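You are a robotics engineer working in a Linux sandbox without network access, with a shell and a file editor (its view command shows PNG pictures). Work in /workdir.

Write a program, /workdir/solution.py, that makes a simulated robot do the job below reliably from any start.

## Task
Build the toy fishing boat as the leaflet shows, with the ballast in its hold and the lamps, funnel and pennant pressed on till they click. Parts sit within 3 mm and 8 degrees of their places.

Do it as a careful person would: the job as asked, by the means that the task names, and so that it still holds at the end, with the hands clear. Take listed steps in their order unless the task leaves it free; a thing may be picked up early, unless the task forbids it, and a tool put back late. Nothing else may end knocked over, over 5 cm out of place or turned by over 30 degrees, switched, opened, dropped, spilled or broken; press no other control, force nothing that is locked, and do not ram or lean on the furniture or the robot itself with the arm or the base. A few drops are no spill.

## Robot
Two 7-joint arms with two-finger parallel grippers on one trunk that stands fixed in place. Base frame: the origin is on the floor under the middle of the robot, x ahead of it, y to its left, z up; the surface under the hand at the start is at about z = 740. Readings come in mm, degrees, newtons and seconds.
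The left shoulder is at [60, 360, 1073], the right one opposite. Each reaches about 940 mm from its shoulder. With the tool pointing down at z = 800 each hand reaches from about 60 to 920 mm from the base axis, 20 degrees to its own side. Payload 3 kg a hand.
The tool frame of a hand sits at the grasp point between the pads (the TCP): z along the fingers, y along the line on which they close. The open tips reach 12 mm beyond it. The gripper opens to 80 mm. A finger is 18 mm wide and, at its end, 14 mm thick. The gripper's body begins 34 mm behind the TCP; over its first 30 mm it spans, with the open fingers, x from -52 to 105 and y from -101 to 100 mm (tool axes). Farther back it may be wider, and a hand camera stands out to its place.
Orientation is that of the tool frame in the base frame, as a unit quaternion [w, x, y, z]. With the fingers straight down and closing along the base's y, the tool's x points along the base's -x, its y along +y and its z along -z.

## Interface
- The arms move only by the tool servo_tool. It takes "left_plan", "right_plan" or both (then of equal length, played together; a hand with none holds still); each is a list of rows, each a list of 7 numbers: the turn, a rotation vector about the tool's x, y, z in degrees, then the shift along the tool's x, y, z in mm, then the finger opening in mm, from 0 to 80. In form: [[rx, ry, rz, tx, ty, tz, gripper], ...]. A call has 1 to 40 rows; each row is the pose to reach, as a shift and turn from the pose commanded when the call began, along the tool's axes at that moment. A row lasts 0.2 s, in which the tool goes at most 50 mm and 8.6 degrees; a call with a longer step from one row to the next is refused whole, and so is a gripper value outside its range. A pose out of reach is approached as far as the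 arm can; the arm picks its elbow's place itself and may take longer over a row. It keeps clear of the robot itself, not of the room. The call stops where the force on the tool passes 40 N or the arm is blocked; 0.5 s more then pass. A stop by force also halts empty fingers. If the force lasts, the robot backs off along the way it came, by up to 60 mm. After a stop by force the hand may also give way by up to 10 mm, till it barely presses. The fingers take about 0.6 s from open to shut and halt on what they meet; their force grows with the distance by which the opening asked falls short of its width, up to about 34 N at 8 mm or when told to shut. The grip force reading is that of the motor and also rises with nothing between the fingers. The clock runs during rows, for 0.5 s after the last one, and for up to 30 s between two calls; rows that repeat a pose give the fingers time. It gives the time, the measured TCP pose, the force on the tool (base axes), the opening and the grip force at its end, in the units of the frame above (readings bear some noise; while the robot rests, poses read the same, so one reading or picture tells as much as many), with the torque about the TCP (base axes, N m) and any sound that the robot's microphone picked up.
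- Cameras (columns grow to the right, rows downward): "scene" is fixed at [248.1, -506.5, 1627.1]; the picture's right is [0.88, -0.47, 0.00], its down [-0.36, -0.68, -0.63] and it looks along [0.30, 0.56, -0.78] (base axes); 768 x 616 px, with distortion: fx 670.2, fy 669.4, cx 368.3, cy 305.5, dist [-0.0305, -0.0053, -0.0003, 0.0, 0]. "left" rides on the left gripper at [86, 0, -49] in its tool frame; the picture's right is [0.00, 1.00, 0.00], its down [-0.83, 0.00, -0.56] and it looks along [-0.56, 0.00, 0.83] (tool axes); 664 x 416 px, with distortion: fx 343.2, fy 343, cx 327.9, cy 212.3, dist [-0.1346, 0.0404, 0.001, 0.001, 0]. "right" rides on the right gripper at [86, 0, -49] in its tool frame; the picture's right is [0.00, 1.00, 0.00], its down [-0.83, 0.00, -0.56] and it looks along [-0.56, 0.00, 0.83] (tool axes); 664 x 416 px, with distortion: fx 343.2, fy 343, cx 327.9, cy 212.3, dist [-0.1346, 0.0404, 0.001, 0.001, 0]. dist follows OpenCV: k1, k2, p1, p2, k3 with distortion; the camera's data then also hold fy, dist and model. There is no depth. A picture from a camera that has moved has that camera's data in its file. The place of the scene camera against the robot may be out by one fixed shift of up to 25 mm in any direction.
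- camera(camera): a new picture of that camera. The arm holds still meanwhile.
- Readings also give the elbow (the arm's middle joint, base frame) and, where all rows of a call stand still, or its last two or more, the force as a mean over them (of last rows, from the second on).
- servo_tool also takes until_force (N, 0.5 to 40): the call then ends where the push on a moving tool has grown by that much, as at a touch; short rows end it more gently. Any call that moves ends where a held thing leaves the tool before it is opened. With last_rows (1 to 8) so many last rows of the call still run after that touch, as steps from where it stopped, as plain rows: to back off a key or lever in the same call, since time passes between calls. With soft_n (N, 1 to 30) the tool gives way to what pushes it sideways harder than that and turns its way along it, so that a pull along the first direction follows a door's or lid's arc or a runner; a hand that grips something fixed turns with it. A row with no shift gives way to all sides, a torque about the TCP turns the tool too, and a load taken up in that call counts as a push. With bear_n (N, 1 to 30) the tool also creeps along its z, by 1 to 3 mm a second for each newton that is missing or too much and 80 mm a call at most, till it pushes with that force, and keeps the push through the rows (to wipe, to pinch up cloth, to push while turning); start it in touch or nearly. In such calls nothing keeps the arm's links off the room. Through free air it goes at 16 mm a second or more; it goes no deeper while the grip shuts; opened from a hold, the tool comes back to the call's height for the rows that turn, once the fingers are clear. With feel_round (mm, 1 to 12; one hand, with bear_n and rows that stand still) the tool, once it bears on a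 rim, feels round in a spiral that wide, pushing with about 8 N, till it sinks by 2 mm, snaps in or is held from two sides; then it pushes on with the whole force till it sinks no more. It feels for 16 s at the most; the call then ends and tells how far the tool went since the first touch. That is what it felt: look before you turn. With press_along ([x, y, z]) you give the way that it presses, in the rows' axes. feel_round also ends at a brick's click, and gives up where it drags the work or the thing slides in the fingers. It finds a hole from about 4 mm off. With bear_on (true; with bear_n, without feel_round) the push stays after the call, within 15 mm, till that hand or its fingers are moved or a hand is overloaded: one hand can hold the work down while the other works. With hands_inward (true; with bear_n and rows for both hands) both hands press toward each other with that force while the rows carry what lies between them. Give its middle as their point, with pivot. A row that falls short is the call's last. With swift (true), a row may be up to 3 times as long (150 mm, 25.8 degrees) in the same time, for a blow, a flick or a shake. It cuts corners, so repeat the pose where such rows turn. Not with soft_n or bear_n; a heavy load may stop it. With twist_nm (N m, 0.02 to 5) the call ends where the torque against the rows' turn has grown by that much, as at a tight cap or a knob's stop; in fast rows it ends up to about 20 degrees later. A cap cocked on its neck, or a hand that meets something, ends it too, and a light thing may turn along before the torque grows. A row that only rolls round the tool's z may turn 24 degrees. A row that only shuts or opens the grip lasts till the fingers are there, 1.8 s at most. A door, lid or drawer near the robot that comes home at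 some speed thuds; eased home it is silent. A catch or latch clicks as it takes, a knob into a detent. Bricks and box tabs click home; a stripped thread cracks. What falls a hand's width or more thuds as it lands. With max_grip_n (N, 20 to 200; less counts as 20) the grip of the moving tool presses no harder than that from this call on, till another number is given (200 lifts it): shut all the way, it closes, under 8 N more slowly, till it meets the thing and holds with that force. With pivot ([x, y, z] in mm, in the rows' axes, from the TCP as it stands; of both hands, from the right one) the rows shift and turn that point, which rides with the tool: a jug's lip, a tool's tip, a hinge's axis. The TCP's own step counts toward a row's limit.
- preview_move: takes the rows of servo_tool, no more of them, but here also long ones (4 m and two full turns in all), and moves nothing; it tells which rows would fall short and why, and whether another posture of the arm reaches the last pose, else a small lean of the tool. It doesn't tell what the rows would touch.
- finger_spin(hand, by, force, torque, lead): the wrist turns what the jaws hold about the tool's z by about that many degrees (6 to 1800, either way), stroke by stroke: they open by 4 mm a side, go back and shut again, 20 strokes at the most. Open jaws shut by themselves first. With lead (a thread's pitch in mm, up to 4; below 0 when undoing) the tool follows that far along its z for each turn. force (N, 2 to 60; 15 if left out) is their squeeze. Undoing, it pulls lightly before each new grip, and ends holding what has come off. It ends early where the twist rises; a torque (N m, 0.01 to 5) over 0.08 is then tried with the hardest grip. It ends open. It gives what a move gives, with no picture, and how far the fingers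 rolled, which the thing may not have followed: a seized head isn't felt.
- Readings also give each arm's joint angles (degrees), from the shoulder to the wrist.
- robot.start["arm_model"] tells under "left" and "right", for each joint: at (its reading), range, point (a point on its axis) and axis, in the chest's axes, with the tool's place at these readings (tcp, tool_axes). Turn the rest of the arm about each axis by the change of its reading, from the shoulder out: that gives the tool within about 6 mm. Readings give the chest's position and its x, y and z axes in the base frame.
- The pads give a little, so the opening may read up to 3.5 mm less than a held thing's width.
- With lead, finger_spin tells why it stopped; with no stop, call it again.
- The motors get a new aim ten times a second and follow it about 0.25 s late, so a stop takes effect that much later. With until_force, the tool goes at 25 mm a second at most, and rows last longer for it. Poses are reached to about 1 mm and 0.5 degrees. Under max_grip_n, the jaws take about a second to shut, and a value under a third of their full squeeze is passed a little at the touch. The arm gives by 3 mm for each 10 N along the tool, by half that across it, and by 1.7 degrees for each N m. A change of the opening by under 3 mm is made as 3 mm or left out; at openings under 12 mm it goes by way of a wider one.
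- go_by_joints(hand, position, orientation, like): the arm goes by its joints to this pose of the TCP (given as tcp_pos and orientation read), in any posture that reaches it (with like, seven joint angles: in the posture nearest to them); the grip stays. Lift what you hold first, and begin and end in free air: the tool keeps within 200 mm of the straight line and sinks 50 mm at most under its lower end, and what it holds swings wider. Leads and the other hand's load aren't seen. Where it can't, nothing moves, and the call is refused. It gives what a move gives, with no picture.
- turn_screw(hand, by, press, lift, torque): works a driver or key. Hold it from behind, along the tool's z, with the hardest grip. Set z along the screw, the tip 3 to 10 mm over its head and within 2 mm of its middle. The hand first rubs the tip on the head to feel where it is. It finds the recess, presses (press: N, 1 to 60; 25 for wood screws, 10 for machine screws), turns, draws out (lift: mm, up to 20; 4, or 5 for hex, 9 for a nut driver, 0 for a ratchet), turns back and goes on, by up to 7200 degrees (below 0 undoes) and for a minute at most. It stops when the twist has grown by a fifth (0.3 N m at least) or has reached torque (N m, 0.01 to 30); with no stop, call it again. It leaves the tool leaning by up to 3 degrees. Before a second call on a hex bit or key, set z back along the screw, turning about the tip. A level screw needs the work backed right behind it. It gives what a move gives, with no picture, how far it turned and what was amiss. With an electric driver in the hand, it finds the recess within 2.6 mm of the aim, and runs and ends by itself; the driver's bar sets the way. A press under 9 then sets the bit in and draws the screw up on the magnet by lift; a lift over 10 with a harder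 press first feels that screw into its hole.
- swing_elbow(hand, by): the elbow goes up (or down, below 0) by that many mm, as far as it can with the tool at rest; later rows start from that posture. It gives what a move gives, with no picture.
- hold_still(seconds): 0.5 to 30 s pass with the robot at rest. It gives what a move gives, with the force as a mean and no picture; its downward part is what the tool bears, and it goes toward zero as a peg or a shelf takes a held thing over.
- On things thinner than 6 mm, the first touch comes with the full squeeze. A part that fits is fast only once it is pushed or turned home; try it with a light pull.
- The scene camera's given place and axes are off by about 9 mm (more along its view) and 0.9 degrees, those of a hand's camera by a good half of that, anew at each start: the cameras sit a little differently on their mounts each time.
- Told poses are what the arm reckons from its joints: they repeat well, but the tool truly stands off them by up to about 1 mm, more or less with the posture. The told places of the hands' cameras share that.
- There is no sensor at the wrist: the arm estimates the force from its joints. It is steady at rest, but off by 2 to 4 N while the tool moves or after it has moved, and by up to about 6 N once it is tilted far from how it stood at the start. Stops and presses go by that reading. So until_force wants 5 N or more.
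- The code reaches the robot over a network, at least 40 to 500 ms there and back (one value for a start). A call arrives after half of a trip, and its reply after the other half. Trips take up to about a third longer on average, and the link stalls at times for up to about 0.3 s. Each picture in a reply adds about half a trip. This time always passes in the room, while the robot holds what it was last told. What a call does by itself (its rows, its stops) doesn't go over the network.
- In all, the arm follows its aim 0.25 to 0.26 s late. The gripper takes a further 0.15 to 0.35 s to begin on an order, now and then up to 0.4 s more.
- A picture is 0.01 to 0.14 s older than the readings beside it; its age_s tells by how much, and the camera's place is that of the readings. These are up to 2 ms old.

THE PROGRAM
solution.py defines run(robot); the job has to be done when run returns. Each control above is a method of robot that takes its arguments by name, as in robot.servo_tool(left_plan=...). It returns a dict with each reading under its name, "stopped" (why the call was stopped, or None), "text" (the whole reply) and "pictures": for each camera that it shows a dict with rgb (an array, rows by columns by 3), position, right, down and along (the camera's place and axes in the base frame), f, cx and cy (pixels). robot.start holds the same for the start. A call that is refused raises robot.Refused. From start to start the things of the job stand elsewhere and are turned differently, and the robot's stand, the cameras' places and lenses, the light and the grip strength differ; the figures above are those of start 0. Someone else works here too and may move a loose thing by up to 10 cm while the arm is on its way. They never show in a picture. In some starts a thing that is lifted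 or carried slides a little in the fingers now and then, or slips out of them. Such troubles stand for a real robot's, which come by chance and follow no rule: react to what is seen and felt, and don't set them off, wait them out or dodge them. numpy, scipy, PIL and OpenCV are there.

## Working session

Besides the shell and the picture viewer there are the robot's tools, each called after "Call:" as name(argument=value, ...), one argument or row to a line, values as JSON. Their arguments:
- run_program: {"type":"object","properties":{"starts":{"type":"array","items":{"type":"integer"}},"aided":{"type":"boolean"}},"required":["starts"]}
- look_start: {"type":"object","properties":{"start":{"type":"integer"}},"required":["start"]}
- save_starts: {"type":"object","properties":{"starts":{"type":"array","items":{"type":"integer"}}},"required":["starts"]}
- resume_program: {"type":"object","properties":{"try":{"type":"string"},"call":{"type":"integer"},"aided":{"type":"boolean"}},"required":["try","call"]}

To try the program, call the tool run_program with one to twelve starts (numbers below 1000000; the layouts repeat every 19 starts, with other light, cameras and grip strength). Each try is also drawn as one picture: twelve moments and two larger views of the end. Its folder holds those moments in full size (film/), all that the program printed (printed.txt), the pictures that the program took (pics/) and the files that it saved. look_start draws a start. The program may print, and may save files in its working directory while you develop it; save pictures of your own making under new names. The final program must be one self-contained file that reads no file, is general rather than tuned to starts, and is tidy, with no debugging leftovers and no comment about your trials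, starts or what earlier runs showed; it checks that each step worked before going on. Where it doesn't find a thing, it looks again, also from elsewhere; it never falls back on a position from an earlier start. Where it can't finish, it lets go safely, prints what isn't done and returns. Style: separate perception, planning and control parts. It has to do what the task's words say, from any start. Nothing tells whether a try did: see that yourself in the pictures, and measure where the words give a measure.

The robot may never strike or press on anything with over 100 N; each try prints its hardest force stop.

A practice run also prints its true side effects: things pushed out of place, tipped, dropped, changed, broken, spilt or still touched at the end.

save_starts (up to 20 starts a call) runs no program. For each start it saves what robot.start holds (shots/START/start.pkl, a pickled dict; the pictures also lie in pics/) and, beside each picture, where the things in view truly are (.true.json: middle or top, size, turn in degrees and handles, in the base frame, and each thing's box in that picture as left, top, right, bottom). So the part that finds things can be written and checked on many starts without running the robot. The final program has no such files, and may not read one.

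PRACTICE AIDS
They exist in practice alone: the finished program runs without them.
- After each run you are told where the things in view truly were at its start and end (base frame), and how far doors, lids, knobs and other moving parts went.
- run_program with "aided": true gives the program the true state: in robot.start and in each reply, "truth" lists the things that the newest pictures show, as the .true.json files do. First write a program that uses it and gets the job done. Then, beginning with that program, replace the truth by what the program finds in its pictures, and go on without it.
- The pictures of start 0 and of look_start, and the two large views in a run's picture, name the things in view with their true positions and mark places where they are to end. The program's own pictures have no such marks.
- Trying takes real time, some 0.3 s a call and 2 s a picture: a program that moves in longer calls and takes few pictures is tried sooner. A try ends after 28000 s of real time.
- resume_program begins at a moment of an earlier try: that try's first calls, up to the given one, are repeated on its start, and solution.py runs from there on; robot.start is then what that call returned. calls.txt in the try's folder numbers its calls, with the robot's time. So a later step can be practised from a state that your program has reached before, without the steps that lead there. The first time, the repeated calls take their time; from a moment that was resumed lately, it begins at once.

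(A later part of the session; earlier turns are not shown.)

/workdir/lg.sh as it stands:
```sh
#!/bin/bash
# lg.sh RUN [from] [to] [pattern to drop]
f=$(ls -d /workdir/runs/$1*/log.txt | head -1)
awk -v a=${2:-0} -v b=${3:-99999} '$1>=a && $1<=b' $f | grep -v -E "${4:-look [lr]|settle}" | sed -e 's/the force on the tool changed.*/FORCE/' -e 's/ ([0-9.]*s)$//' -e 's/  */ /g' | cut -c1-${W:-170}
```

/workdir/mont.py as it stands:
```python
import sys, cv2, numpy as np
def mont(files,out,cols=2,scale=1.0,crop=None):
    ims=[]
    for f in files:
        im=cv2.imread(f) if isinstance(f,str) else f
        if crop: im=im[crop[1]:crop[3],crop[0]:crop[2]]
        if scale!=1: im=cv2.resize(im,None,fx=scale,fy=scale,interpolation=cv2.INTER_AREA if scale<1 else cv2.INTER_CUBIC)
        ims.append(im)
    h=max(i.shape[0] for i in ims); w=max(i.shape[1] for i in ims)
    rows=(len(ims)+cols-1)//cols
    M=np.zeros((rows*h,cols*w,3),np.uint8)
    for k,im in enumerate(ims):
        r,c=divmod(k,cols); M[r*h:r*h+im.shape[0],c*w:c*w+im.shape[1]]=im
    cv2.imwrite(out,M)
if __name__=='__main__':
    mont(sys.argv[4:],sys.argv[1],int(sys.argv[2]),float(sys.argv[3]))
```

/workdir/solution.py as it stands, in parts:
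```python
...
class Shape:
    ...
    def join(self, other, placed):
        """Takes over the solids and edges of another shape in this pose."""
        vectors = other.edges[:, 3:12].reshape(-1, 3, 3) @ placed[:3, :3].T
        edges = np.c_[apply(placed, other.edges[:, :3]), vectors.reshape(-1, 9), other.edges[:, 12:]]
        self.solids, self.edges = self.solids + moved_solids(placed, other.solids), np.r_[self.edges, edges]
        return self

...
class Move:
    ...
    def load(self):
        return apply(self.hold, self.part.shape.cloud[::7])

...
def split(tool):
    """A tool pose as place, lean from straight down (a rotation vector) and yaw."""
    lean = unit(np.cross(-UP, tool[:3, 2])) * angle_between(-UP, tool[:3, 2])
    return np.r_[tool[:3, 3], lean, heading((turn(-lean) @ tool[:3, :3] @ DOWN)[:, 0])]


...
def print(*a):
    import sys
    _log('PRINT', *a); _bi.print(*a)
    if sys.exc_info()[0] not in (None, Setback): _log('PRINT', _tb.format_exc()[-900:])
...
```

```bash
cd /workdir; cp dev/final_v2.py solution.py; grep -B3 -A3 "passed its limit" runs/035_start37/log.txt | cut -c1-210; grep "next_move == pennant" runs/044_start2007/log.txt | cut -c1-150
python3 - <<'E'
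import json,glob,os,numpy as np
def seq(d):
    L=[l.split() for l in open(d+'/calls.txt')]; out=[]; t0=0
    for n,t,_,k in L:
        dt=float(t)-t0; t0=float(t); out.append((int(n),k[0]+k[1],dt))
    return out
S=seq('runs/043_start2009')
# stretches between pictures
cur=[];rows=[]
for n,k,dt in S:
    if k=='ca':
        if len(cur)>2: rows.append(f"{cur[0][0]}:"+' '.join((f'{x[2]:.1f}' if x[1]=='se' else x[1]) for x in cur))
        cur=[]
    else: cur.append((n,k,dt))
print('\n'.join(rows))
S=seq('runs/043_start2007'); cams=[n for n,k,dt in S if k=='ca']; P=sorted([int(os.path.basename(f).split('_')[0]) for f in glob.glob('runs/043_start2007/pics/*.png') if '/000_' not in f])
print([(c,p) for c,p in zip(cams,P) if 500<p<540])
for p in (508,522,538):
    j=json.load(open(f'runs/043_start2007/pics/{p}_right.json')); print(p,j['position'],j['along'])
E
```

```text
 214  601.5    servo r 24  [413.2, 0.7, 785.1] F [-0.3, -0.5, -1.9] w 10.6 q [  50   25   -4  135    6   20 -184] el -204
 215  605.0    servo r 14 5 [413.8, 1.0, 763.7] F [-0.6, -1.6, 0.8] w 10.6 q [  50   28   -4  134    5   18 -183] el -193
 215  605.0 opening hatch cover gap 14.0 [10.7 15.5 25.  25. ] [10.7 15.5 25.  25. ] [10.7 15.5 25.  25. ] (0.0s)
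 216  606.1    servo r 2  [414.3, 1.0, 763.8] F [0.0, -1.2, -1.0] w 19.2 q [  50   28   -3  134    5   18 -183] el -193 stops so far: 1, the hardest at 40 N stopped in row 1 (right hand): the force on the tool 
 217  608.2    servo r 7  [414.6, 1.5, 818.5] F [-0.4, -0.1, -2.6] w 25.6 q [  49   20   -4  136    3   25 -182] el -222 stops so far: 1, the hardest at 40 N
 217  608.2 PRINT hatch cover: the right arm was stopped: it fell short
 217  608.2 route right to [ 420. -430. 1180.] y-0 t0 rows 46 top 1180 room 18   (0.1s)
 395  971.7 next_move == pennant right cost 14.9 w15 [775.7  -3.6 753.5] y-167 t-0 > [422.9 102.9 753.5] y-167 t-0 final False (10.9s)
 407 1016.3 next_move == pennant right cost 9.6 w15 [417.5 101.7 756.3] y-168 t46 > [432.3  92.8 756.8] y150 t-33 final False (5.7s)
 419 1048.6 next_move == pennant right cost 0.1 w15 [422.9  98.1 753.5] y82 t0 > [660.1 -71.6 894. ] y120 t-0 final True (2.5s)
 425 1069.2 next_move == pennant right cost 0.1 w15 [425.7  94.2 753.5] y65 t0 > [660.1 -71.6 894. ] y120 t-0 final True (2.6s)
25:5.9 3.6 5.7 1.0
39:4.2 1.6 1.8 sw 3.6
47:6.0 1.5 1.6 2.6
56:3.8 1.7 1.8 4.2 3.3 1.5 2.4 7.9
67:3.9 1.6 1.8 6.2 5.6 1.6 3.6 1.5 2.2 sw 5.9 5.6 1.8 5.8 4.6
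85:4.3 1.6 1.8 4.4
92:3.5 2.6 1.5 2.2 11.8 1.4
99:sw 5.8 2.2 6.0 2.2
107:4.3 1.6 1.8 7.7 3.8 3.1 1.9 2.0 9.7 5.6
120:4.0 1.6 1.8 5.9 5.6 2.6 3.6 1.4 2.0 sw 5.9 5.6 1.8 5.7 4.6
138:3.8 1.6 1.8 7.9 3.4
146:3.9 3.0 1.6 2.2 9.1 1.6 go 5.7 3.6
158:3.7 1.6 1.8 8.6 4.2
166:3.7 1.7 2.3
170:8.4 1.6 go 5.8 1.2
178:4.2 2.2 1.8 7.4 3.8
186:6.2 1.9 2.0
194:4.1 2.2 1.8 8.5
201:4.6 1.7 2.4
209:3.8 2.2 1.9 9.7 3.8
217:6.1 5.7 2.0 1.5 2.4
227:4.8 1.6 1.8 6.2 2.2 3.2 1.6 2.0 sw 5.8 4.0 go 6.0 5.4
244:4.6 1.6 1.8 6.0 3.2 3.6 1.6 2.2 sw 5.7 1.3 go 5.7 1.2
261:3.9 1.7 1.8 6.9
268:3.3 8.4 2.7 1.7 2.3 7.7 5.7 2.9
279:3.7 2.1 1.8 sw 5.8
287:5.0 3.8 1.7 2.2
296:4.1 1.9 1.8 4.6
303:5.7 1.7 2.0
311:4.3 1.6 1.8 6.3 3.7 1.6 2.4 9.8
322:4.4 1.6 1.8 5.8 1.4 3.5 1.6 2.2 7.9 2.3 go 5.7 1.1
338:4.3 1.6 1.8 6.1
345:4.2 2.8 1.5 2.2 sw 5.7 1.4 5.1
356:3.9 1.7 2.2 3.6
363:6.3 2.0 1.6 2.2
368:6.9 go 5.7 2.7
375:3.9 1.6 1.8 sw 5.9 1.0
384:6.5 1.5 1.7 2.2
389:sw 5.7 2.8 5.8 2.6
397:4.5 1.2 1.2 1.6 1.8 4.9 3.5 1.6 2.2 7.5 3.0
411:4.9 1.6 1.8 4.3 4.1 1.6 2.2 6.8 3.2 go 4.7
427:4.8 1.6 1.8 6.9 1.6
435:4.8 3.3 1.6 2.2
440:6.9 1.6 5.5
447:3.9 sw 2.8 sw 2.3
[(449, 503), (452, 506), (454, 508), (459, 513), (461, 515), (463, 517), (465, 520), (467, 522), (472, 527), (474, 529), (477, 532), (480, 535), (482, 538)]
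508 [862.1, 9.1, 836.7] [-0.5553, -0.0809, -0.8277]
522 [860.1, -27.6, 837.6] [-0.5413, 0.1552, -0.8263]
538 [862.0, 13.6, 837.4] [-0.5537, -0.1114, -0.8252]
```

```bash
cd /workdir; cat > solution.py <<'E'
def run(robot):
    print('\n'.join(l[:200] for l in robot.start['text'].split('\n') if not l.startswith(('left_', 'chest'))))
E
```

```text
(no output)
```

Call:
resume_program(
  try="043_start2007",
  call=455,
)

```text
start 2007: the program ran to its end; ended at 1184 s after 0 calls; force stops 0; side effects: none; picture: runs/045_start2007/film.png
truly, at the start (base frame, mm): ballast weight middle [512.0, -254.0, 750.0], turned 123.0 degrees; hatch cover middle [644.0, -220.0, 751.0], turned -117.0 degrees; deck house middle [685.0, 339.0, 752.0], turned -89.0 degrees; wheelhouse middle [488.0, 303.0, 753.0], turned -26.0 degrees; wheelhouse roof middle [767.0, 367.0, 744.0], turned -72.0 degrees; net drum middle [813.0, 236.0, 755.0], turned -19.0 degrees; toy lifebuoy middle [548.0, -50.0, 745.0], turned -155.0 degrees; mast middle [785.0, -245.0, 809.0], turned -110.0 degrees; lookout tub middle [686.0, -342.0, 747.0], turned -44.0 degrees; roof lamp middle [521.0, -167.0, 747.0], turned 60.0 degrees; port lamp middle [772.0, 85.0, 747.0], turned 103.0 degrees; starboard lamp middle [540.0, 208.0, 747.0], turned 57.0 degrees; ship funnel middle [497.0, 110.0, 752.0], turned -80.0 degrees; pennant middle [768.0, -19.0, 745.0], turned -79.0 degrees; mast block middle [785.0, -245.0, 754.0], turned -110.0 degrees; toy hull middle [660.0, 50.0, 809.0], turned -90.0 degrees
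truly, at the end (base frame, mm): hatch cover middle [660.0, -17.0, 802.0], turned -90.0 degrees; deck house middle [660.0, 67.0, 809.0], turned -89.0 degrees; wheelhouse middle [661.0, 44.0, 834.0], turned -90.0 degrees; wheelhouse roof middle [660.0, 44.0, 851.0], turned -90.0 degrees; net drum middle [661.0, 150.0, 814.0], turned -90.0 degrees; toy lifebuoy middle [661.0, 200.0, 802.0], turned 92.0 degrees; mast middle [661.0, -74.0, 830.0], turned -149.0 degrees; lookout tub middle [661.0, -74.0, 871.0], turned -134.0 degrees; port lamp middle [702.0, 44.0, 807.0], turned -45.0 degrees; starboard lamp middle [618.0, 44.0, 807.0], turned -146.0 degrees; ship funnel middle [660.0, 92.0, 840.0], turned -56.0 degrees; pennant middle [768.0, -19.0, 745.0], turned -79.0 degrees; toy hull middle [660.0, 50.0, 809.0], turned -90.0 degrees; leaflet middle [970.0, 94.0, 873.0], turned -89.0 degrees; mast block middle [785.0, -245.0, 754.0], turned -110.0 degrees
clock: 1183.5
right_tcp_pos: [775.7, -5.2, 758.3]
right_orientation: [0.0, 0.997, 0.077, 0.001]
right_force: [-0.8, 0.6, 0.4]
right_torque: [-0.05, -0.24, 0.08]
right_width: 29.0
right_grip_force: 0.0
right_joint angles: [23.9, 86.6, 10.8, 22.3, -11.4, 71.4, -160.6]
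right_elbow: [347.0, -216.0, 1011.1]
right hand out of reach, approached as far as the arm can: row 10 (row 10: the arm is stretched; short by 3.0 mm and 0.0 degrees)
right joints allow a turn about the tool's z of: [280.0, -50.0]
```

Call:
resume_program(
  try="043_start2009",
  call=398,
)

```text
start 2009: the program ran to its end; ended at 1120 s after 0 calls; force stops 1, the hardest at 40 N; side effects: none; picture: runs/046_start2009/film.png
truly, at the start (base frame, mm): ballast weight middle [478.0, -50.0, 750.0], turned -111.0 degrees; hatch cover middle [691.0, -301.0, 751.0], turned 131.0 degrees; deck house middle [532.0, 424.0, 752.0], turned 88.0 degrees; wheelhouse middle [425.0, 221.0, 753.0], turned -163.0 degrees; wheelhouse roof middle [442.0, 119.0, 744.0], turned -76.0 degrees; net drum middle [561.0, 342.0, 755.0], turned -81.0 degrees; toy lifebuoy middle [721.0, 81.0, 745.0], turned -174.0 degrees; mast middle [647.0, -187.0, 809.0], turned -89.0 degrees; lookout tub middle [403.0, -183.0, 747.0], turned -135.0 degrees; roof lamp middle [765.0, -3.0, 747.0], turned -124.0 degrees; port lamp middle [773.0, 188.0, 747.0], turned -111.0 degrees; starboard lamp middle [499.0, 244.0, 747.0], turned 33.0 degrees; ship funnel middle [795.0, 70.0, 752.0], turned -177.0 degrees; pennant middle [757.0, -96.0, 745.0], turned -16.0 degrees; mast block middle [647.0, -187.0, 754.0], turned -89.0 degrees; toy hull middle [610.0, 50.0, 809.0], turned -90.0 degrees
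truly, at the end (base frame, mm): ballast weight middle [610.0, -17.0, 779.0], turned -90.0 degrees; deck house middle [610.0, 67.0, 809.0], turned -90.0 degrees; wheelhouse middle [610.0, 44.0, 834.0], turned 179.0 degrees; wheelhouse roof middle [610.0, 44.0, 851.0], turned -90.0 degrees; net drum middle [610.0, 150.0, 814.0], turned 90.0 degrees; toy lifebuoy middle [610.0, 200.0, 802.0], turned 89.0 degrees; mast middle [610.0, -74.0, 830.0], turned -149.0 degrees; roof lamp middle [610.0, 44.0, 867.0], turned 75.0 degrees; port lamp middle [652.0, 44.0, 807.0], turned 119.0 degrees; starboard lamp middle [568.0, 44.0, 807.0], turned -28.0 degrees; ship funnel middle [610.0, 92.0, 840.0], turned -49.0 degrees; pennant middle [751.0, -99.0, 745.0], turned -39.0 degrees; mast block middle [647.0, -187.0, 754.0], turned -89.0 degrees; toy hull middle [610.0, 50.0, 809.0], turned -90.0 degrees; leaflet middle [936.0, 33.0, 873.0], turned -91.0 degrees; wood stain tin middle [960.0, -470.0, 799.0], turned -78.0 degrees
clock: 1119.9
right_tcp_pos: [748.6, -78.9, 752.5]
right_orientation: [-0.001, -0.433, 0.901, -0.001]
right_force: [0.3, -1.0, 1.2]
right_mean force: [-0.32, -1.88, 3.17]
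right_torque: [0.13, 0.1, 0.14]
right_width: 28.8
right_grip_force: 0.0
right_joint angles: [15.6, 61.2, 9.3, 71.2, -11.0, 48.6, -23.8]
right_elbow: [360.8, -262.0, 1154.2]
right joints allow a turn about the tool's z of: [160.0, -200.0]
stops so far: 1, the hardest at 40 N
stopped in row 1 (right hand): the force on the tool passed its limit at 40 N (the readings are from after the stop); the commanded pose is now the measured one
```

```bash
cd /workdir; cp dev/final_v2.py solution.py; md5sum solution.py; W=200 ./lg.sh 044_start2007 395 404
```

```text
1ceafe964e5792828978678f99a20775  solution.py
 395 971.7 confirm lookout tub True [-0.26 0.12 -0.46 -1.57 0.93 -0.35] ERR [-0.85 0.43 -0.01] tilt 0/0 yaw -134.0/-90
 395 971.7 next_move == pennant right cost 14.9 w15 [775.7 -3.6 753.5] y-167 t-0 > [422.9 102.9 753.5] y-167 t-0 final False
 395 971.7 opening pennant gap 14.0 [ 0.9 5.7 20.3 25. ] [ 0.9 5.7 20.3 25. ] [ 0.9 5.7 20.3 25. ]
 395 971.7 route right to [775.7 -3.6 858.5] y-167 t-0 rows 22 top 928 lack 0 
 396 988.5 servo r 23 [775.9, -4.4, 859.2] F [0.1, 2.6, 2.3] w 28.6 q [ 17 69 23 43 -23 71 -160] el -236
 397 988.5 recognise pennant True [783.59 -1.75 749.28] ERR [ 1.41 1.14 -0.31] tilt 99/99 yaw -79.0/-78
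 398 991.3 servo r 4 [778.3, -4.2, 788.2] F [-1.3, 1.2, -0.3] w 28.6 q [ 19 80 22 32 -22 70 -160] el -224
 399 991.3 recognise pennant True [783.62 -2.06 749.26] ERR [ 0.7 1.52 -0.34] tilt 99/99 yaw -79.0/-80
 400 996.3 servo r 15 7.0 [776.0, -4.4, 753.0] F [-1.1, 1.4, -0.9] w 28.6 q [ 23 87 15 22 -16 71 -159] el -215
 401 997.9 servo r 2 [776.0, -4.5, 753.0] F [-1.0, 1.5, -0.9] w 14.1 q [ 23 87 15 22 -16 71 -159] el -215
 402 999.7 servo r 5 [777.1, -3.3, 773.3] F [0.0, 1.6, -0.2] w 14.1 q [ 24 78 7 35 -8 66 -160] el -218
 402 999.7 route right to [421.2 102.5 773.5] y-168 t0 rows 24 top 924 lack 0 
 403 1008.6 servo r 24 [421.5, 101.9, 773.2] F [-0.5, 0.2, -0.2] w 14.1 q [ 38 36 13 117 -17 28 -129] el -189
 404 1009.4 servo r 1 [422.0, 101.3, 773.4] F [-0.2, 1.5, -0.9] w 14.1 q [ 38 36 13 117 -17 28 -129] el -191
```

Call:
run_program(
  starts=[2010,2011,2012,2013,2014,2015,2016,2018,2019,2036],
)

```text
start 2010: the program ran to its end; ended at 1150 s after 459 calls; force stops 0; side effects: none; picture: runs/047_start2010/film.png
truly, at the start (base frame, mm): ballast weight middle [635.0, -259.0, 750.0], turned -47.0 degrees; hatch cover middle [852.0, -205.0, 751.0], turned 32.0 degrees; deck house middle [607.0, 359.0, 752.0], turned -79.0 degrees; wheelhouse middle [465.0, -12.0, 753.0], turned 115.0 degrees; wheelhouse roof middle [749.0, 421.0, 744.0], turned -111.0 degrees; net drum middle [733.0, 205.0, 755.0], turned -166.0 degrees; toy lifebuoy middle [459.0, 114.0, 745.0], turned 16.0 degrees; mast middle [727.0, -200.0, 809.0], turned -94.0 degrees; lookout tub middle [569.0, -281.0, 747.0], turned -164.0 degrees; roof lamp middle [745.0, 270.0, 747.0], turned -8.0 degrees; port lamp middle [518.0, 78.0, 747.0], turned -131.0 degrees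; starboard lamp middle [720.0, -52.0, 747.0], turned 173.0 degrees; ship funnel middle [418.0, 191.0, 752.0], turned 74.0 degrees; pennant middle [521.0, -207.0, 745.0], turned 88.0 degrees; toy hull middle [610.0, 50.0, 809.0], turned -90.0 degrees; mast block middle [727.0, -200.0, 754.0], turned -94.0 degrees
truly, at the end (base frame, mm): hatch cover middle [610.0, -16.0, 802.0], turned -90.0 degrees; deck house middle [611.0, 67.0, 809.0], turned -90.0 degrees; wheelhouse middle [610.0, 44.0, 834.0], turned 0.0 degrees; wheelhouse roof middle [610.0, 44.0, 851.0], turned 180.0 degrees; net drum middle [610.0, 150.0, 814.0], turned -90.0 degrees; toy lifebuoy middle [611.0, 201.0, 802.0], turned -88.0 degrees; mast middle [611.0, -73.0, 830.0], turned 126.0 degrees; lookout tub middle [611.0, -73.0, 871.0], turned 127.0 degrees; roof lamp middle [610.0, 45.0, 867.0], turned 156.0 degrees; port lamp middle [652.0, 45.0, 807.0], turned -150.0 degrees; starboard lamp middle [568.0, 45.0, 807.0], turned 25.0 degrees; ship funnel middle [610.0, 93.0, 840.0], turned 77.0 degrees; pennant middle [611.0, -87.0, 898.0], turned -90.0 degrees
hatch cover: it has slipped out of the fingers
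funnel: it has slipped out of the fingers
roof: it has slipped out of the fingers
The boat is built.

start 2011: the program ran to its end; ended at 289 s after 110 calls; force stops 0; side effects: none; picture: runs/047_start2011/film.png
truly, at the start (base frame, mm): ballast weight middle [875.0, -270.0, 750.0], turned 71.0 degrees; hatch cover middle [465.0, -95.0, 751.0], turned -46.0 degrees; deck house middle [683.0, 387.0, 752.0], turned 105.0 degrees; wheelhouse middle [593.0, 360.0, 753.0], turned -157.0 degrees; wheelhouse roof middle [770.0, 331.0, 744.0], turned -114.0 degrees; net drum middle [783.0, 436.0, 755.0], turned 173.0 degrees; toy lifebuoy middle [492.0, 67.0, 745.0], turned -44.0 degrees; mast middle [697.0, -261.0, 809.0], turned -96.0 degrees; lookout tub middle [775.0, -178.0, 747.0], turned 24.0 degrees; roof lamp middle [808.0, -107.0, 747.0], turned -96.0 degrees; port lamp middle [790.0, 87.0, 747.0], turned -151.0 degrees; starboard lamp middle [841.0, 25.0, 747.0], turned -143.0 degrees; ship funnel middle [787.0, 228.0, 752.0], turned 110.0 degrees; pennant middle [603.0, -188.0, 745.0], turned 154.0 degrees; mast block middle [697.0, -261.0, 754.0], turned -96.0 degrees; toy hull middle [660.0, 50.0, 809.0], turned -90.0 degrees
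truly, at the end (base frame, mm): ballast weight middle [919.0, -329.0, 750.0], turned 81.0 degrees; hatch cover middle [465.0, -95.0, 751.0], turned -46.0 degrees; deck house middle [683.0, 387.0, 752.0], turned 105.0 degrees; wheelhouse middle [593.0, 360.0, 753.0], turned -157.0 degrees; wheelhouse roof middle [770.0, 331.0, 744.0], turned -114.0 degrees; net drum middle [783.0, 436.0, 755.0], turned 173.0 degrees; toy lifebuoy middle [492.0, 67.0, 745.0], turned -44.0 degrees; mast middle [697.0, -261.0, 809.0], turned -96.0 degrees; lookout tub middle [775.0, -178.0, 747.0], turned 24.0 degrees; roof lamp middle [808.0, -107.0, 747.0], turned -96.0 degrees; port lamp middle [790.0, 87.0, 747.0], turned -151.0 degrees; starboard lamp middle [841.0, 25.0, 747.0], turned -143.0 degrees; ship funnel middle [787.0, 228.0, 752.0], turned 110.0 degrees; pennant middle [603.0, -188.0, 745.0], turned 154.0 degrees
ballast: there is no way to take it
ballast: there is no way to take it
ballast: there is no way to take it
ballast: there is no way to take it
ballast: there is no way to take it
ballast: there is no way to take it
ballast: there is no way to take it
ballast: there is no way to take it
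ballast: there is no way to take it
Not done: ballast, starboard lamp, port lamp, hatch cover, net drum, lifebuoy, deck house, funnel, wheelhouse, roof, roof lamp, mast, lookout tub, pennant

start 2012: the program ran to its end; ended at 1079 s after 437 calls; force stops 0; side effects: none; picture: runs/047_start2012/film.png
truly, at the start (base frame, mm): ballast weight middle [660.0, -421.0, 750.0], turned 49.0 degrees; hatch cover middle [614.0, -232.0, 751.0], turned -83.0 degrees; deck house middle [793.0, 69.0, 752.0], turned -77.0 degrees; wheelhouse middle [404.0, 175.0, 753.0], turned 179.0 degrees; wheelhouse roof middle [741.0, 299.0, 744.0], turned -58.0 degrees; net drum middle [526.0, 347.0, 755.0], turned -28.0 degrees; toy lifebuoy middle [460.0, 99.0, 745.0], turned 84.0 degrees; mast middle [811.0, -113.0, 809.0], turned -61.0 degrees; lookout tub middle [912.0, -131.0, 747.0], turned -89.0 degrees; roof lamp middle [497.0, 21.0, 747.0], turned -161.0 degrees; port lamp middle [805.0, 251.0, 747.0], turned 56.0 degrees; starboard lamp middle [711.0, -328.0, 747.0], turned -73.0 degrees; ship funnel middle [641.0, 292.0, 752.0], turned -25.0 degrees; pennant middle [450.0, -169.0, 745.0], turned -128.0 degrees; toy hull middle [660.0, 50.0, 809.0], turned -90.0 degrees; mast block middle [811.0, -113.0, 754.0], turned -61.0 degrees
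truly, at the end (base frame, mm): hatch cover middle [660.0, -17.0, 802.0], turned 90.0 degrees; deck house middle [659.0, 67.0, 809.0], turned -90.0 degrees; wheelhouse middle [659.0, 44.0, 834.0], turned -179.0 degrees; wheelhouse roof middle [659.0, 44.0, 851.0], turned 1.0 degrees; net drum middle [660.0, 150.0, 814.0], turned 90.0 degrees; toy lifebuoy middle [659.0, 199.0, 802.0], turned 4.0 degrees; mast middle [660.0, -74.0, 830.0], turned -160.0 degrees; lookout tub middle [660.0, -74.0, 871.0], turned -175.0 degrees; roof lamp middle [659.0, 44.0, 867.0], turned 164.0 degrees; port lamp middle [701.0, 44.0, 807.0], turned 143.0 degrees; starboard lamp middle [617.0, 44.0, 807.0], turned 165.0 degrees; ship funnel middle [659.0, 92.0, 840.0], turned -77.0 degrees; pennant middle [659.0, -88.0, 898.0], turned -91.0 degrees
The boat is built.

start 2013: the program ran to its end; ended at 1337 s after 483 calls; force stops 0; side effects: none; picture: runs/047_start2013/film.png
truly, at the start (base frame, mm): ballast weight middle [796.0, -350.0, 750.0], turned -18.0 degrees; hatch cover middle [476.0, 52.0, 751.0], turned 89.0 degrees; deck house middle [675.0, 378.0, 752.0], turned -142.0 degrees; wheelhouse middle [625.0, 247.0, 753.0], turned 127.0 degrees; wheelhouse roof middle [495.0, 232.0, 744.0], turned -106.0 degrees; net drum middle [746.0, 242.0, 755.0], turned 122.0 degrees; toy lifebuoy middle [782.0, -28.0, 745.0], turned -121.0 degrees; mast middle [866.0, -231.0, 809.0], turned -74.0 degrees; lookout tub middle [597.0, -270.0, 747.0], turned -105.0 degrees; roof lamp middle [804.0, -83.0, 747.0], turned -55.0 degrees; port lamp middle [806.0, 46.0, 747.0], turned -147.0 degrees; starboard lamp middle [481.0, -31.0, 747.0], turned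 36.0 degrees; ship funnel middle [751.0, -104.0, 752.0], turned 76.0 degrees; pennant middle [704.0, -216.0, 745.0], turned -23.0 degrees; toy hull middle [660.0, 0.0, 809.0], turned -90.0 degrees
truly, at the end (base frame, mm): hatch cover middle [658.0, -64.0, 802.0], turned -90.0 degrees; deck house middle [659.0, 21.0, 809.0], turned -91.0 degrees; wheelhouse middle [659.0, -2.0, 834.0], turned 90.0 degrees; wheelhouse roof middle [659.0, -2.0, 851.0], turned 180.0 degrees; net drum middle [659.0, 103.0, 814.0], turned -90.0 degrees; toy lifebuoy middle [661.0, 154.0, 802.0], turned -178.0 degrees; mast middle [658.0, -120.0, 830.0], turned -163.0 degrees; lookout tub middle [658.0, -120.0, 871.0], turned 146.0 degrees; roof lamp middle [659.0, -2.0, 867.0], turned -143.0 degrees; port lamp middle [701.0, -3.0, 807.0], turned 34.0 degrees; starboard lamp middle [617.0, -2.0, 807.0], turned 121.0 degrees; ship funnel middle [659.0, 46.0, 840.0], turned -140.0 degrees; pennant middle [659.0, -133.0, 898.0], turned -88.0 degrees
The boat is built.

start 2014: the program ran to its end; ended at 1003 s after 406 calls; force stops 0; side effects: none; picture: runs/047_start2014/film.png
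truly, at the start (base frame, mm): ballast weight middle [717.0, -320.0, 750.0], turned 56.0 degrees; hatch cover middle [543.0, -148.0, 751.0], turned 68.0 degrees; deck house middle [468.0, 300.0, 752.0], turned 79.0 degrees; wheelhouse middle [679.0, 399.0, 753.0], turned 76.0 degrees; wheelhouse roof middle [468.0, 108.0, 744.0], turned -25.0 degrees; net drum middle [700.0, 325.0, 755.0], turned 121.0 degrees; toy lifebuoy middle [784.0, 209.0, 745.0], turned 125.0 degrees; mast middle [660.0, -197.0, 809.0], turned -61.0 degrees; lookout tub middle [453.0, -150.0, 747.0], turned -123.0 degrees; roof lamp middle [381.0, 26.0, 747.0], turned 42.0 degrees; port lamp middle [576.0, -337.0, 747.0], turned 30.0 degrees; starboard lamp middle [738.0, -99.0, 747.0], turned 138.0 degrees; ship funnel middle [805.0, 288.0, 752.0], turned 45.0 degrees; pennant middle [576.0, -271.0, 745.0], turned 109.0 degrees; mast block middle [660.0, -197.0, 754.0], turned -61.0 degrees; toy hull middle [610.0, 100.0, 809.0], turned -90.0 degrees
truly, at the end (base frame, mm): hatch cover middle [610.0, 33.0, 802.0], turned 90.0 degrees; deck house middle [610.0, 117.0, 809.0], turned -90.0 degrees; wheelhouse middle [610.0, 93.0, 834.0], turned 0.0 degrees; wheelhouse roof middle [609.0, 94.0, 851.0], turned 90.0 degrees; net drum middle [609.0, 200.0, 814.0], turned -90.0 degrees; toy lifebuoy middle [609.0, 250.0, 802.0], turned 1.0 degrees; mast middle [610.0, -25.0, 830.0], turned -141.0 degrees; lookout tub middle [610.0, -25.0, 871.0], turned 142.0 degrees; roof lamp middle [610.0, 93.0, 867.0], turned -17.0 degrees; port lamp middle [652.0, 93.0, 807.0], turned -47.0 degrees; starboard lamp middle [568.0, 93.0, 807.0], turned 150.0 degrees; ship funnel middle [610.0, 141.0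, 840.0], turned -78.0 degrees; pennant middle [610.0, -38.0, 898.0], turned -90.0 degrees
ballast: it has slipped out of the fingers
The boat is built.

start 2015: the program ran to its end; ended at 1214 s after 459 calls; force stops 0; side effects: none; picture: runs/047_start2015/film.png
truly, at the start (base frame, mm): ballast weight middle [471.0, -13.0, 750.0], turned -3.0 degrees; hatch cover middle [754.0, -342.0, 751.0], turned 153.0 degrees; deck house middle [611.0, 259.0, 752.0], turned -98.0 degrees; wheelhouse middle [716.0, 251.0, 753.0], turned -174.0 degrees; wheelhouse roof middle [596.0, 359.0, 744.0], turned 66.0 degrees; net drum middle [784.0, 359.0, 755.0], turned -13.0 degrees; toy lifebuoy middle [735.0, 159.0, 745.0], turned -56.0 degrees; mast middle [769.0, -254.0, 809.0], turned -103.0 degrees; lookout tub middle [527.0, -303.0, 747.0], turned -161.0 degrees; roof lamp middle [648.0, -253.0, 747.0], turned -32.0 degrees; port lamp middle [731.0, -79.0, 747.0], turned -104.0 degrees; starboard lamp middle [455.0, 158.0, 747.0], turned -179.0 degrees; ship funnel middle [707.0, 19.0, 752.0], turned 114.0 degrees; pennant middle [628.0, -428.0, 745.0], turned 168.0 degrees; mast block middle [769.0, -254.0, 754.0], turned -103.0 degrees; toy hull middle [610.0, 0.0, 809.0], turned -90.0 degrees
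truly, at the end (base frame, mm): hatch cover middle [611.0, -67.0, 802.0], turned 90.0 degrees; deck house middle [610.0, 17.0, 809.0], turned -90.0 degrees; wheelhouse middle [611.0, -6.0, 834.0], turned -180.0 degrees; wheelhouse roof middle [611.0, -6.0, 851.0], turned 0.0 degrees; net drum middle [610.0, 100.0, 814.0], turned -90.0 degrees; toy lifebuoy middle [610.0, 149.0, 802.0], turned -177.0 degrees; mast middle [610.0, -124.0, 830.0], turned 166.0 degrees; lookout tub middle [610.0, -124.0, 871.0], turned 113.0 degrees; roof lamp middle [610.0, -6.0, 867.0], turned -90.0 degrees; port lamp middle [652.0, -6.0, 807.0], turned -162.0 degrees; starboard lamp middle [568.0, -6.0, 807.0], turned 32.0 degrees; ship funnel middle [610.0, 42.0, 840.0], turned -77.0 degrees; pennant middle [610.0, -137.0, 898.0], turned -91.0 degrees
ballast: it has slipped out of the fingers
port lamp: it is not where it was
pennant: it has slipped out of the fingers
The boat is built.

start 2016: the program ran to its end; ended at 1101 s after 416 calls; force stops 0; side effects: none; picture: runs/047_start2016/film.png
truly, at the start (base frame, mm): ballast weight middle [543.0, -239.0, 750.0], turned -86.0 degrees; hatch cover middle [461.0, 56.0, 751.0], turned 71.0 degrees; deck house middle [371.0, 227.0, 752.0], turned -130.0 degrees; wheelhouse middle [615.0, 332.0, 753.0], turned -64.0 degrees; wheelhouse roof middle [694.0, 420.0, 744.0], turned -89.0 degrees; net drum middle [718.0, 221.0, 755.0], turned -64.0 degrees; toy lifebuoy middle [798.0, 337.0, 745.0], turned -75.0 degrees; mast middle [723.0, -178.0, 809.0], turned -103.0 degrees; lookout tub middle [761.0, -269.0, 747.0], turned -169.0 degrees; roof lamp middle [679.0, -249.0, 747.0], turned -138.0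 degrees; port lamp middle [464.0, 150.0, 747.0], turned 50.0 degrees; starboard lamp middle [429.0, -15.0, 747.0], turned 126.0 degrees; ship funnel middle [784.0, 25.0, 752.0], turned 11.0 degrees; pennant middle [450.0, -194.0, 745.0], turned 27.0 degrees; toy hull middle [610.0, 50.0, 809.0], turned -90.0 degrees; mast block middle [723.0, -178.0, 754.0], turned -103.0 degrees
truly, at the end (base frame, mm): hatch cover middle [611.0, -14.0, 802.0], turned -90.0 degrees; deck house middle [610.0, 70.0, 809.0], turned -89.0 degrees; wheelhouse middle [611.0, 47.0, 834.0], turned -90.0 degrees; wheelhouse roof middle [610.0, 47.0, 851.0], turned -90.0 degrees; net drum middle [610.0, 153.0, 814.0], turned 90.0 degrees; toy lifebuoy middle [610.0, 204.0, 802.0], turned -89.0 degrees; mast middle [611.0, -71.0, 830.0], turned 170.0 degrees; lookout tub middle [610.0, -71.0, 871.0], turned 160.0 degrees; roof lamp middle [610.0, 47.0, 867.0], turned 61.0 degrees; port lamp middle [652.0, 47.0, 807.0], turned -43.0 degrees; starboard lamp middle [568.0, 47.0, 807.0], turned 95.0 degrees; ship funnel middle [610.0, 95.0, 840.0], turned 57.0 degrees; pennant middle [611.0, -84.0, 898.0], turned -88.0 degrees
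roof: it has slipped out of the fingers
The boat is built.

start 2018: the program ran to its end; ended at 1127 s after 410 calls; force stops 0; side effects: none; picture: runs/047_start2018/film.png
truly, at the start (base frame, mm): ballast weight middle [703.0, -331.0, 750.0], turned 37.0 degrees; hatch cover middle [566.0, -233.0, 751.0], turned 116.0 degrees; deck house middle [431.0, 295.0, 752.0], turned 41.0 degrees; wheelhouse middle [470.0, 108.0, 753.0], turned 35.0 degrees; wheelhouse roof middle [605.0, 392.0, 744.0], turned -55.0 degrees; net drum middle [751.0, 254.0, 755.0], turned -59.0 degrees; toy lifebuoy middle [800.0, 331.0, 745.0], turned -84.0 degrees; mast middle [779.0, -205.0, 809.0], turned -94.0 degrees; lookout tub middle [797.0, 63.0, 747.0], turned 46.0 degrees; roof lamp middle [350.0, -206.0, 747.0], turned -57.0 degrees; port lamp middle [722.0, 9.0, 747.0], turned 162.0 degrees; starboard lamp middle [771.0, -264.0, 747.0], turned 16.0 degrees; ship funnel middle [464.0, 16.0, 752.0], turned 168.0 degrees; pennant middle [475.0, -116.0, 745.0], turned -138.0 degrees; toy hull middle [610.0, 50.0, 809.0], turned -90.0 degrees; mast block middle [779.0, -205.0, 754.0], turned -94.0 degrees
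truly, at the end (base frame, mm): hatch cover middle [610.0, -18.0, 802.0], turned -90.0 degrees; deck house middle [610.0, 66.0, 809.0], turned -91.0 degrees; wheelhouse middle [610.0, 43.0, 834.0], turned 89.0 degrees; wheelhouse roof middle [610.0, 43.0, 851.0], turned -90.0 degrees; net drum middle [611.0, 149.0, 814.0], turned 90.0 degrees; toy lifebuoy middle [611.0, 199.0, 802.0], turned -178.0 degrees; mast middle [610.0, -75.0, 830.0], turned -169.0 degrees; lookout tub middle [610.0, -75.0, 871.0], turned -43.0 degrees; roof lamp middle [610.0, 43.0, 867.0], turned -88.0 degrees; port lamp middle [652.0, 43.0, 807.0], turned -103.0 degrees; starboard lamp middle [568.0, 43.0, 807.0], turned 176.0 degrees; ship funnel middle [610.0, 91.0, 840.0], turned -17.0 degrees; pennant middle [610.0, -88.0, 898.0], turned -91.0 degrees
The boat is built.

start 2019: the program ran to its end; ended at 1237 s after 447 calls; force stops 0; side effects: none; picture: runs/047_start2019/film.png
truly, at the start (base frame, mm): ballast weight middle [710.0, -220.0, 750.0], turned -40.0 degrees; hatch cover middle [480.0, -234.0, 751.0], turned -172.0 degrees; deck house middle [526.0, 396.0, 752.0], turned 168.0 degrees; wheelhouse middle [416.0, 207.0, 753.0], turned 66.0 degrees; wheelhouse roof middle [726.0, 442.0, 744.0], turned 115.0 degrees; net drum middle [642.0, 495.0, 755.0], turned -146.0 degrees; toy lifebuoy middle [804.0, 175.0, 745.0], turned 16.0 degrees; mast middle [813.0, -106.0, 809.0], turned -118.0 degrees; lookout tub middle [639.0, -164.0, 747.0], turned 153.0 degrees; roof lamp middle [539.0, -124.0, 747.0], turned -105.0 degrees; port lamp middle [772.0, -5.0, 747.0], turned -71.0 degrees; starboard lamp middle [538.0, 260.0, 747.0], turned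 -34.0 degrees; ship funnel middle [694.0, -56.0, 752.0], turned 171.0 degrees; pennant middle [496.0, 144.0, 745.0], turned -102.0 degrees; toy hull middle [660.0, 150.0, 809.0], turned -90.0 degrees; mast block middle [813.0, -106.0, 754.0], turned -118.0 degrees
truly, at the end (base frame, mm): hatch cover middle [660.0, 87.0, 802.0], turned 90.0 degrees; deck house middle [660.0, 171.0, 809.0], turned -90.0 degrees; wheelhouse middle [660.0, 147.0, 834.0], turned 0.0 degrees; wheelhouse roof middle [660.0, 148.0, 851.0], turned 90.0 degrees; net drum middle [660.0, 253.0, 814.0], turned 90.0 degrees; toy lifebuoy middle [660.0, 303.0, 802.0], turned -87.0 degrees; mast middle [659.0, 29.0, 830.0], turned -119.0 degrees; lookout tub middle [660.0, 29.0, 871.0], turned 65.0 degrees; roof lamp middle [660.0, 148.0, 867.0], turned 56.0 degrees; port lamp middle [702.0, 148.0, 807.0], turned -172.0 degrees; starboard lamp middle [618.0, 148.0, 807.0], turned -124.0 degrees; ship funnel middle [660.0, 196.0, 840.0], turned -108.0 degrees; pennant middle [660.0, 16.0, 898.0], turned -87.0 degrees
The boat is built.

start 2036: the program ran to its end; ended at 1343 s after 482 calls; force stops 0; side effects: none; picture: runs/047_start2036/film.png
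truly, at the start (base frame, mm): ballast weight middle [526.0, -332.0, 750.0], turned 26.0 degrees; hatch cover middle [702.0, -429.0, 751.0], turned -89.0 degrees; deck house middle [655.0, 260.0, 752.0], turned -139.0 degrees; wheelhouse middle [529.0, 259.0, 753.0], turned -167.0 degrees; wheelhouse roof middle [730.0, 12.0, 744.0], turned -173.0 degrees; net drum middle [743.0, 88.0, 755.0], turned 98.0 degrees; toy lifebuoy middle [453.0, 165.0, 745.0], turned 3.0 degrees; mast middle [730.0, -277.0, 809.0], turned -56.0 degrees; lookout tub middle [512.0, -429.0, 747.0], turned 93.0 degrees; roof lamp middle [445.0, -180.0, 747.0], turned -73.0 degrees; port lamp middle [647.0, -368.0, 747.0], turned 64.0 degrees; starboard lamp middle [887.0, -265.0, 747.0], turned 49.0 degrees; ship funnel middle [493.0, -42.0, 752.0], turned -43.0 degrees; pennant middle [403.0, -53.0, 745.0], turned -32.0 degrees; toy hull middle [610.0, -50.0, 809.0], turned -90.0 degrees; mast block middle [730.0, -277.0, 754.0], turned -56.0 degrees
truly, at the end (base frame, mm): hatch cover middle [610.0, -119.0, 802.0], turned 90.0 degrees; deck house middle [610.0, -34.0, 809.0], turned -90.0 degrees; wheelhouse middle [610.0, -57.0, 834.0], turned 180.0 degrees; wheelhouse roof middle [610.0, -57.0, 851.0], turned 90.0 degrees; net drum middle [611.0, 48.0, 814.0], turned 90.0 degrees; toy lifebuoy middle [609.0, 99.0, 802.0], turned -1.0 degrees; mast middle [610.0, -176.0, 830.0], turned -134.0 degrees; lookout tub middle [610.0, -176.0, 871.0], turned 52.0 degrees; roof lamp middle [610.0, -57.0, 867.0], turned -2.0 degrees; port lamp middle [652.0, -57.0, 807.0], turned -59.0 degrees; starboard lamp middle [568.0, -57.0, 807.0], turned 166.0 degrees; ship funnel middle [610.0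, -9.0, 840.0], turned 179.0 degrees; pennant middle [611.0, -189.0, 898.0], turned -87.0 degrees
funnel: it has slipped out of the fingers
funnel: the right arm was stopped: it fell short
The boat is built.
```

```bash
cd /workdir; awk '$1>=30 && $1<=50' runs/047_start2011/calls.txt | tr '\n' ';'; echo; ls runs/047_start2011/pics/*.png | sed 's#.*/##' | sed -n 16,24p | tr '\n' ' '; python3 mont.py v/f2011.png 3 0.66 $(ls runs/047_start2011/pics/*_right.png | sed -n '3p;9,13p'); sed -n '/^class Grip/,$p' src/2_kit.py
```

```text
30 62.8 s camera;31 68.1 s servo_tool;32 68.2 s camera;33 69.9 s swing_elbow;34 74.1 s servo_tool;35 74.2 s camera;36 106.2 s servo_tool;37 109.5 s servo_tool;38 115.3 s servo_tool;39 118.1 s servo_tool;40 118.2 s camera;41 119.8 s servo_tool;42 119.9 s camera;43 127.3 s servo_tool;44 130.7 s servo_tool;45 136.0 s servo_tool;46 136.1 s camera;47 138.5 s servo_tool;48 138.6 s camera;49 142.1 s servo_tool;50 142.2 s camera;
043_left.png 047_left.png 054_right.png 056_right.png 062_right.png 064_right.png 066_right.png 071_right.png 075_right.png class Grip:
    """Where the pads may take a part, in its frame."""
    point: tuple
    width: float
    across: tuple = None        # the line on which the fingers close, or
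    around: tuple = (0, 0, 1)   # the axis of a round place, which they may close on from any side
    floor: float = 0.0          # how low the fingertips may go on the upright part


@dataclass(eq=False)
class Part:
    name: str
    shape: Shape
    colours: tuple              # the colours to look for it by, the most telling first
    seat: tuple                 # its place on the hull, or on the mast
    lead: float                 # how far above the seat it begins to engage
    turns: int                  # how many turns about its z look alike; 0 if it is round
    grips: tuple
    sides: tuple = ()           # its directions that may point up when it is laid down
    tumbles: tuple = ()         # and those that may do so only after a fall
    topple: float = 20.0        # how far it may lean when let go, and still fall onto its foot
    rolls: int = 1              # how many turns about its y look alike
    snaps: bool = False
    on_mast: bool = False

    @cached_property
    def rests(self):
        return [np.eye(4)] + [self.lying(np.array(up, float)) for up in self.sides + self.tumbles]

    def lying(self, up):
        """Its pose on a surface at z = 0, with this direction up."""
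        axis = np.cross(up, UP) if abs(unit(up)[2]) < 0.999 else np.array([1.0, 0, 0])
        axes = turn(unit(axis) * angle_between(up, UP))
        return pose(-(self.shape.corners @ axes[2]).min() * UP, axes)

    def righted(self, placed):
        """The most upright of the poses that look like this one."""
        middle = self.shape.middle
        return max((placed @ pose(middle, rot('y', 360 * k / self.rolls)) @ pose(-middle) for k in range(self.rolls)),
                   key=itemgetter((2, 2)))

    def settled(self, placed):
        """How it comes to rest on the table when it is let go in this pose."""
        up = placed[2, :3]
        ups = [rot('z', yaw) @ rest[2, :3] for rest in self.rests
               for yaw in (np.arange(0, 360, 360 / self.turns) if self.turns else [heading(up) - heading(rest[2])])]
        nearest = placed[:3, :3] @ max(ups, key=lambda other: other @ up)
        axes = turn(unit(np.cross(nearest, UP)) * angle_between(nearest, UP)) @ placed[:3, :3]
        return on_table(self, axes, apply(placed, self.shape.middle)[:2])


def on_table(part, axes, spot):
    """The part's pose with these axes when it touches the table, its middle over the spot."""
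    return pose(np.r_[spot - (axes @ part.shape.middle)[:2], TABLE_Z - (part.shape.corners @ axes[2]).min()], axes)


def kit():
    """The loose parts, in the leaflet's order."""
    x, y, z, under = (1, 0, 0), (0, 1, 0), (0, 0, 1), (0, 0, -1)
    lamp_grips = (Grip((0, 0, 13.5), 14, floor=2), Grip((0, 0, 10), 20, z))

    def lamp(name, colour, seat):
        return Part(name, lamp_shape(colour), (colour,), seat, 9, 0, lamp_grips, (x,), snaps=True)

    return [
        Part('ballast', ballast_shape(), ('steel',), (HOLD_X, 0, -HOLD_DEPTH), HOLD_DEPTH, 2,
             (Grip((0, 0, 17), 5.8, y, floor=8.5), Grip((0, 0, 4), 38, y), Grip((0, 0, 4), 50, x)),
             tumbles=((0, -12.2, -16.1),), topple=66),
        lamp('starboard lamp', 'green', (POST_X, -PEG_Y, 0)),
        lamp('port lamp', 'red', (POST_X, PEG_Y, 0)),
        Part('hatch cover', hatch_shape(), ('green',), (HOLD_X, 0, -7), 7, 2,
             (Grip((0, 0, 19), 12, floor=11), Grip((0, 0, 9), 48, y), Grip((0, 0, 9), 58, x)),
             tumbles=((0, -12, -19), (-12, 0, -24)), topple=72),
        Part('net drum', drum_shape(), ('teal',), (FORK_X, 0, 2), 23.5, 2,
             (Grip((0, 0, 15), 25, around=y), Grip((0, 0, 15), 64, y), Grip((0, 0, 25), 44, y, floor=18.5)),
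             rolls=8),
        Part('lifebuoy', lifebuoy_shape(), ('orange',), (BOLLARD_X, 0, 0), 14.5, 4, (Grip((0, 0, 5), 36),)),
        Part('deck house', house_shape(), ('white',), (POST_X - 23, 0, 0), 68, 1,
             tuple(Grip((along, 0, 21), 52, y) for along in (-6, -12, -18, 6, -30, 18, 30)) + (Grip((0, 0, 8), 52, y),),
             tumbles=(under, x, (-1, 0, 0)), topple=40),
        Part('funnel', funnel_shape(), ('white', 'black'), (PIN_X, 0, 24), 18, 0,
             (Grip((0, 0, 24), 24), Grip((0, 0, 19), 38, z)), (x,), (under,), snaps=True),
        Part('wheelhouse', wheelhouse_shape(), ('yellow',), (POST_X, 0, 24), 44, 4,
             (Grip((0, 0, 18), 42, x), Grip((0, 0, 18), 42, y)), tumbles=(x, under), topple=30),
        Part('roof', slab_shape(50, 9, 'red'), ('red',), (POST_X, 0, 50), 18, 4,
             (Grip((0, 0, 5), 50, x), Grip((0, 0, 5), 50, y))),
        lamp('roof lamp', 'white', (POST_X, 0, 60)),
        Part('mast', mast_shape(), ('brown',), (MAST_X, 0, -MAST_DEPTH), MAST_DEPTH, 0, (Grip((0, 0, 93), 12),),
             tumbles=(x,)),
        Part('lookout tub', tub_shape(), ('white',), (0, 0, MAST_SHOULDER), MAST_LENGTH - MAST_SHOULDER, 0,
             (Grip((0, 0, 10), 24),), tumbles=(x, under), on_mast=True),
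        Part('pennant', pennant_shape(), ('brass', 'red'), (0, 0, MAST_LENGTH - PENNANT_BORE), PENNANT_BORE, 1,
             (Grip((0, 0, 6), 15), Grip((0, 0, 12), 15)),
             ((-0.14, 0.978, -0.156), (-0.14, -0.978, -0.156)), snaps=True, on_mast=True),
    ]
```

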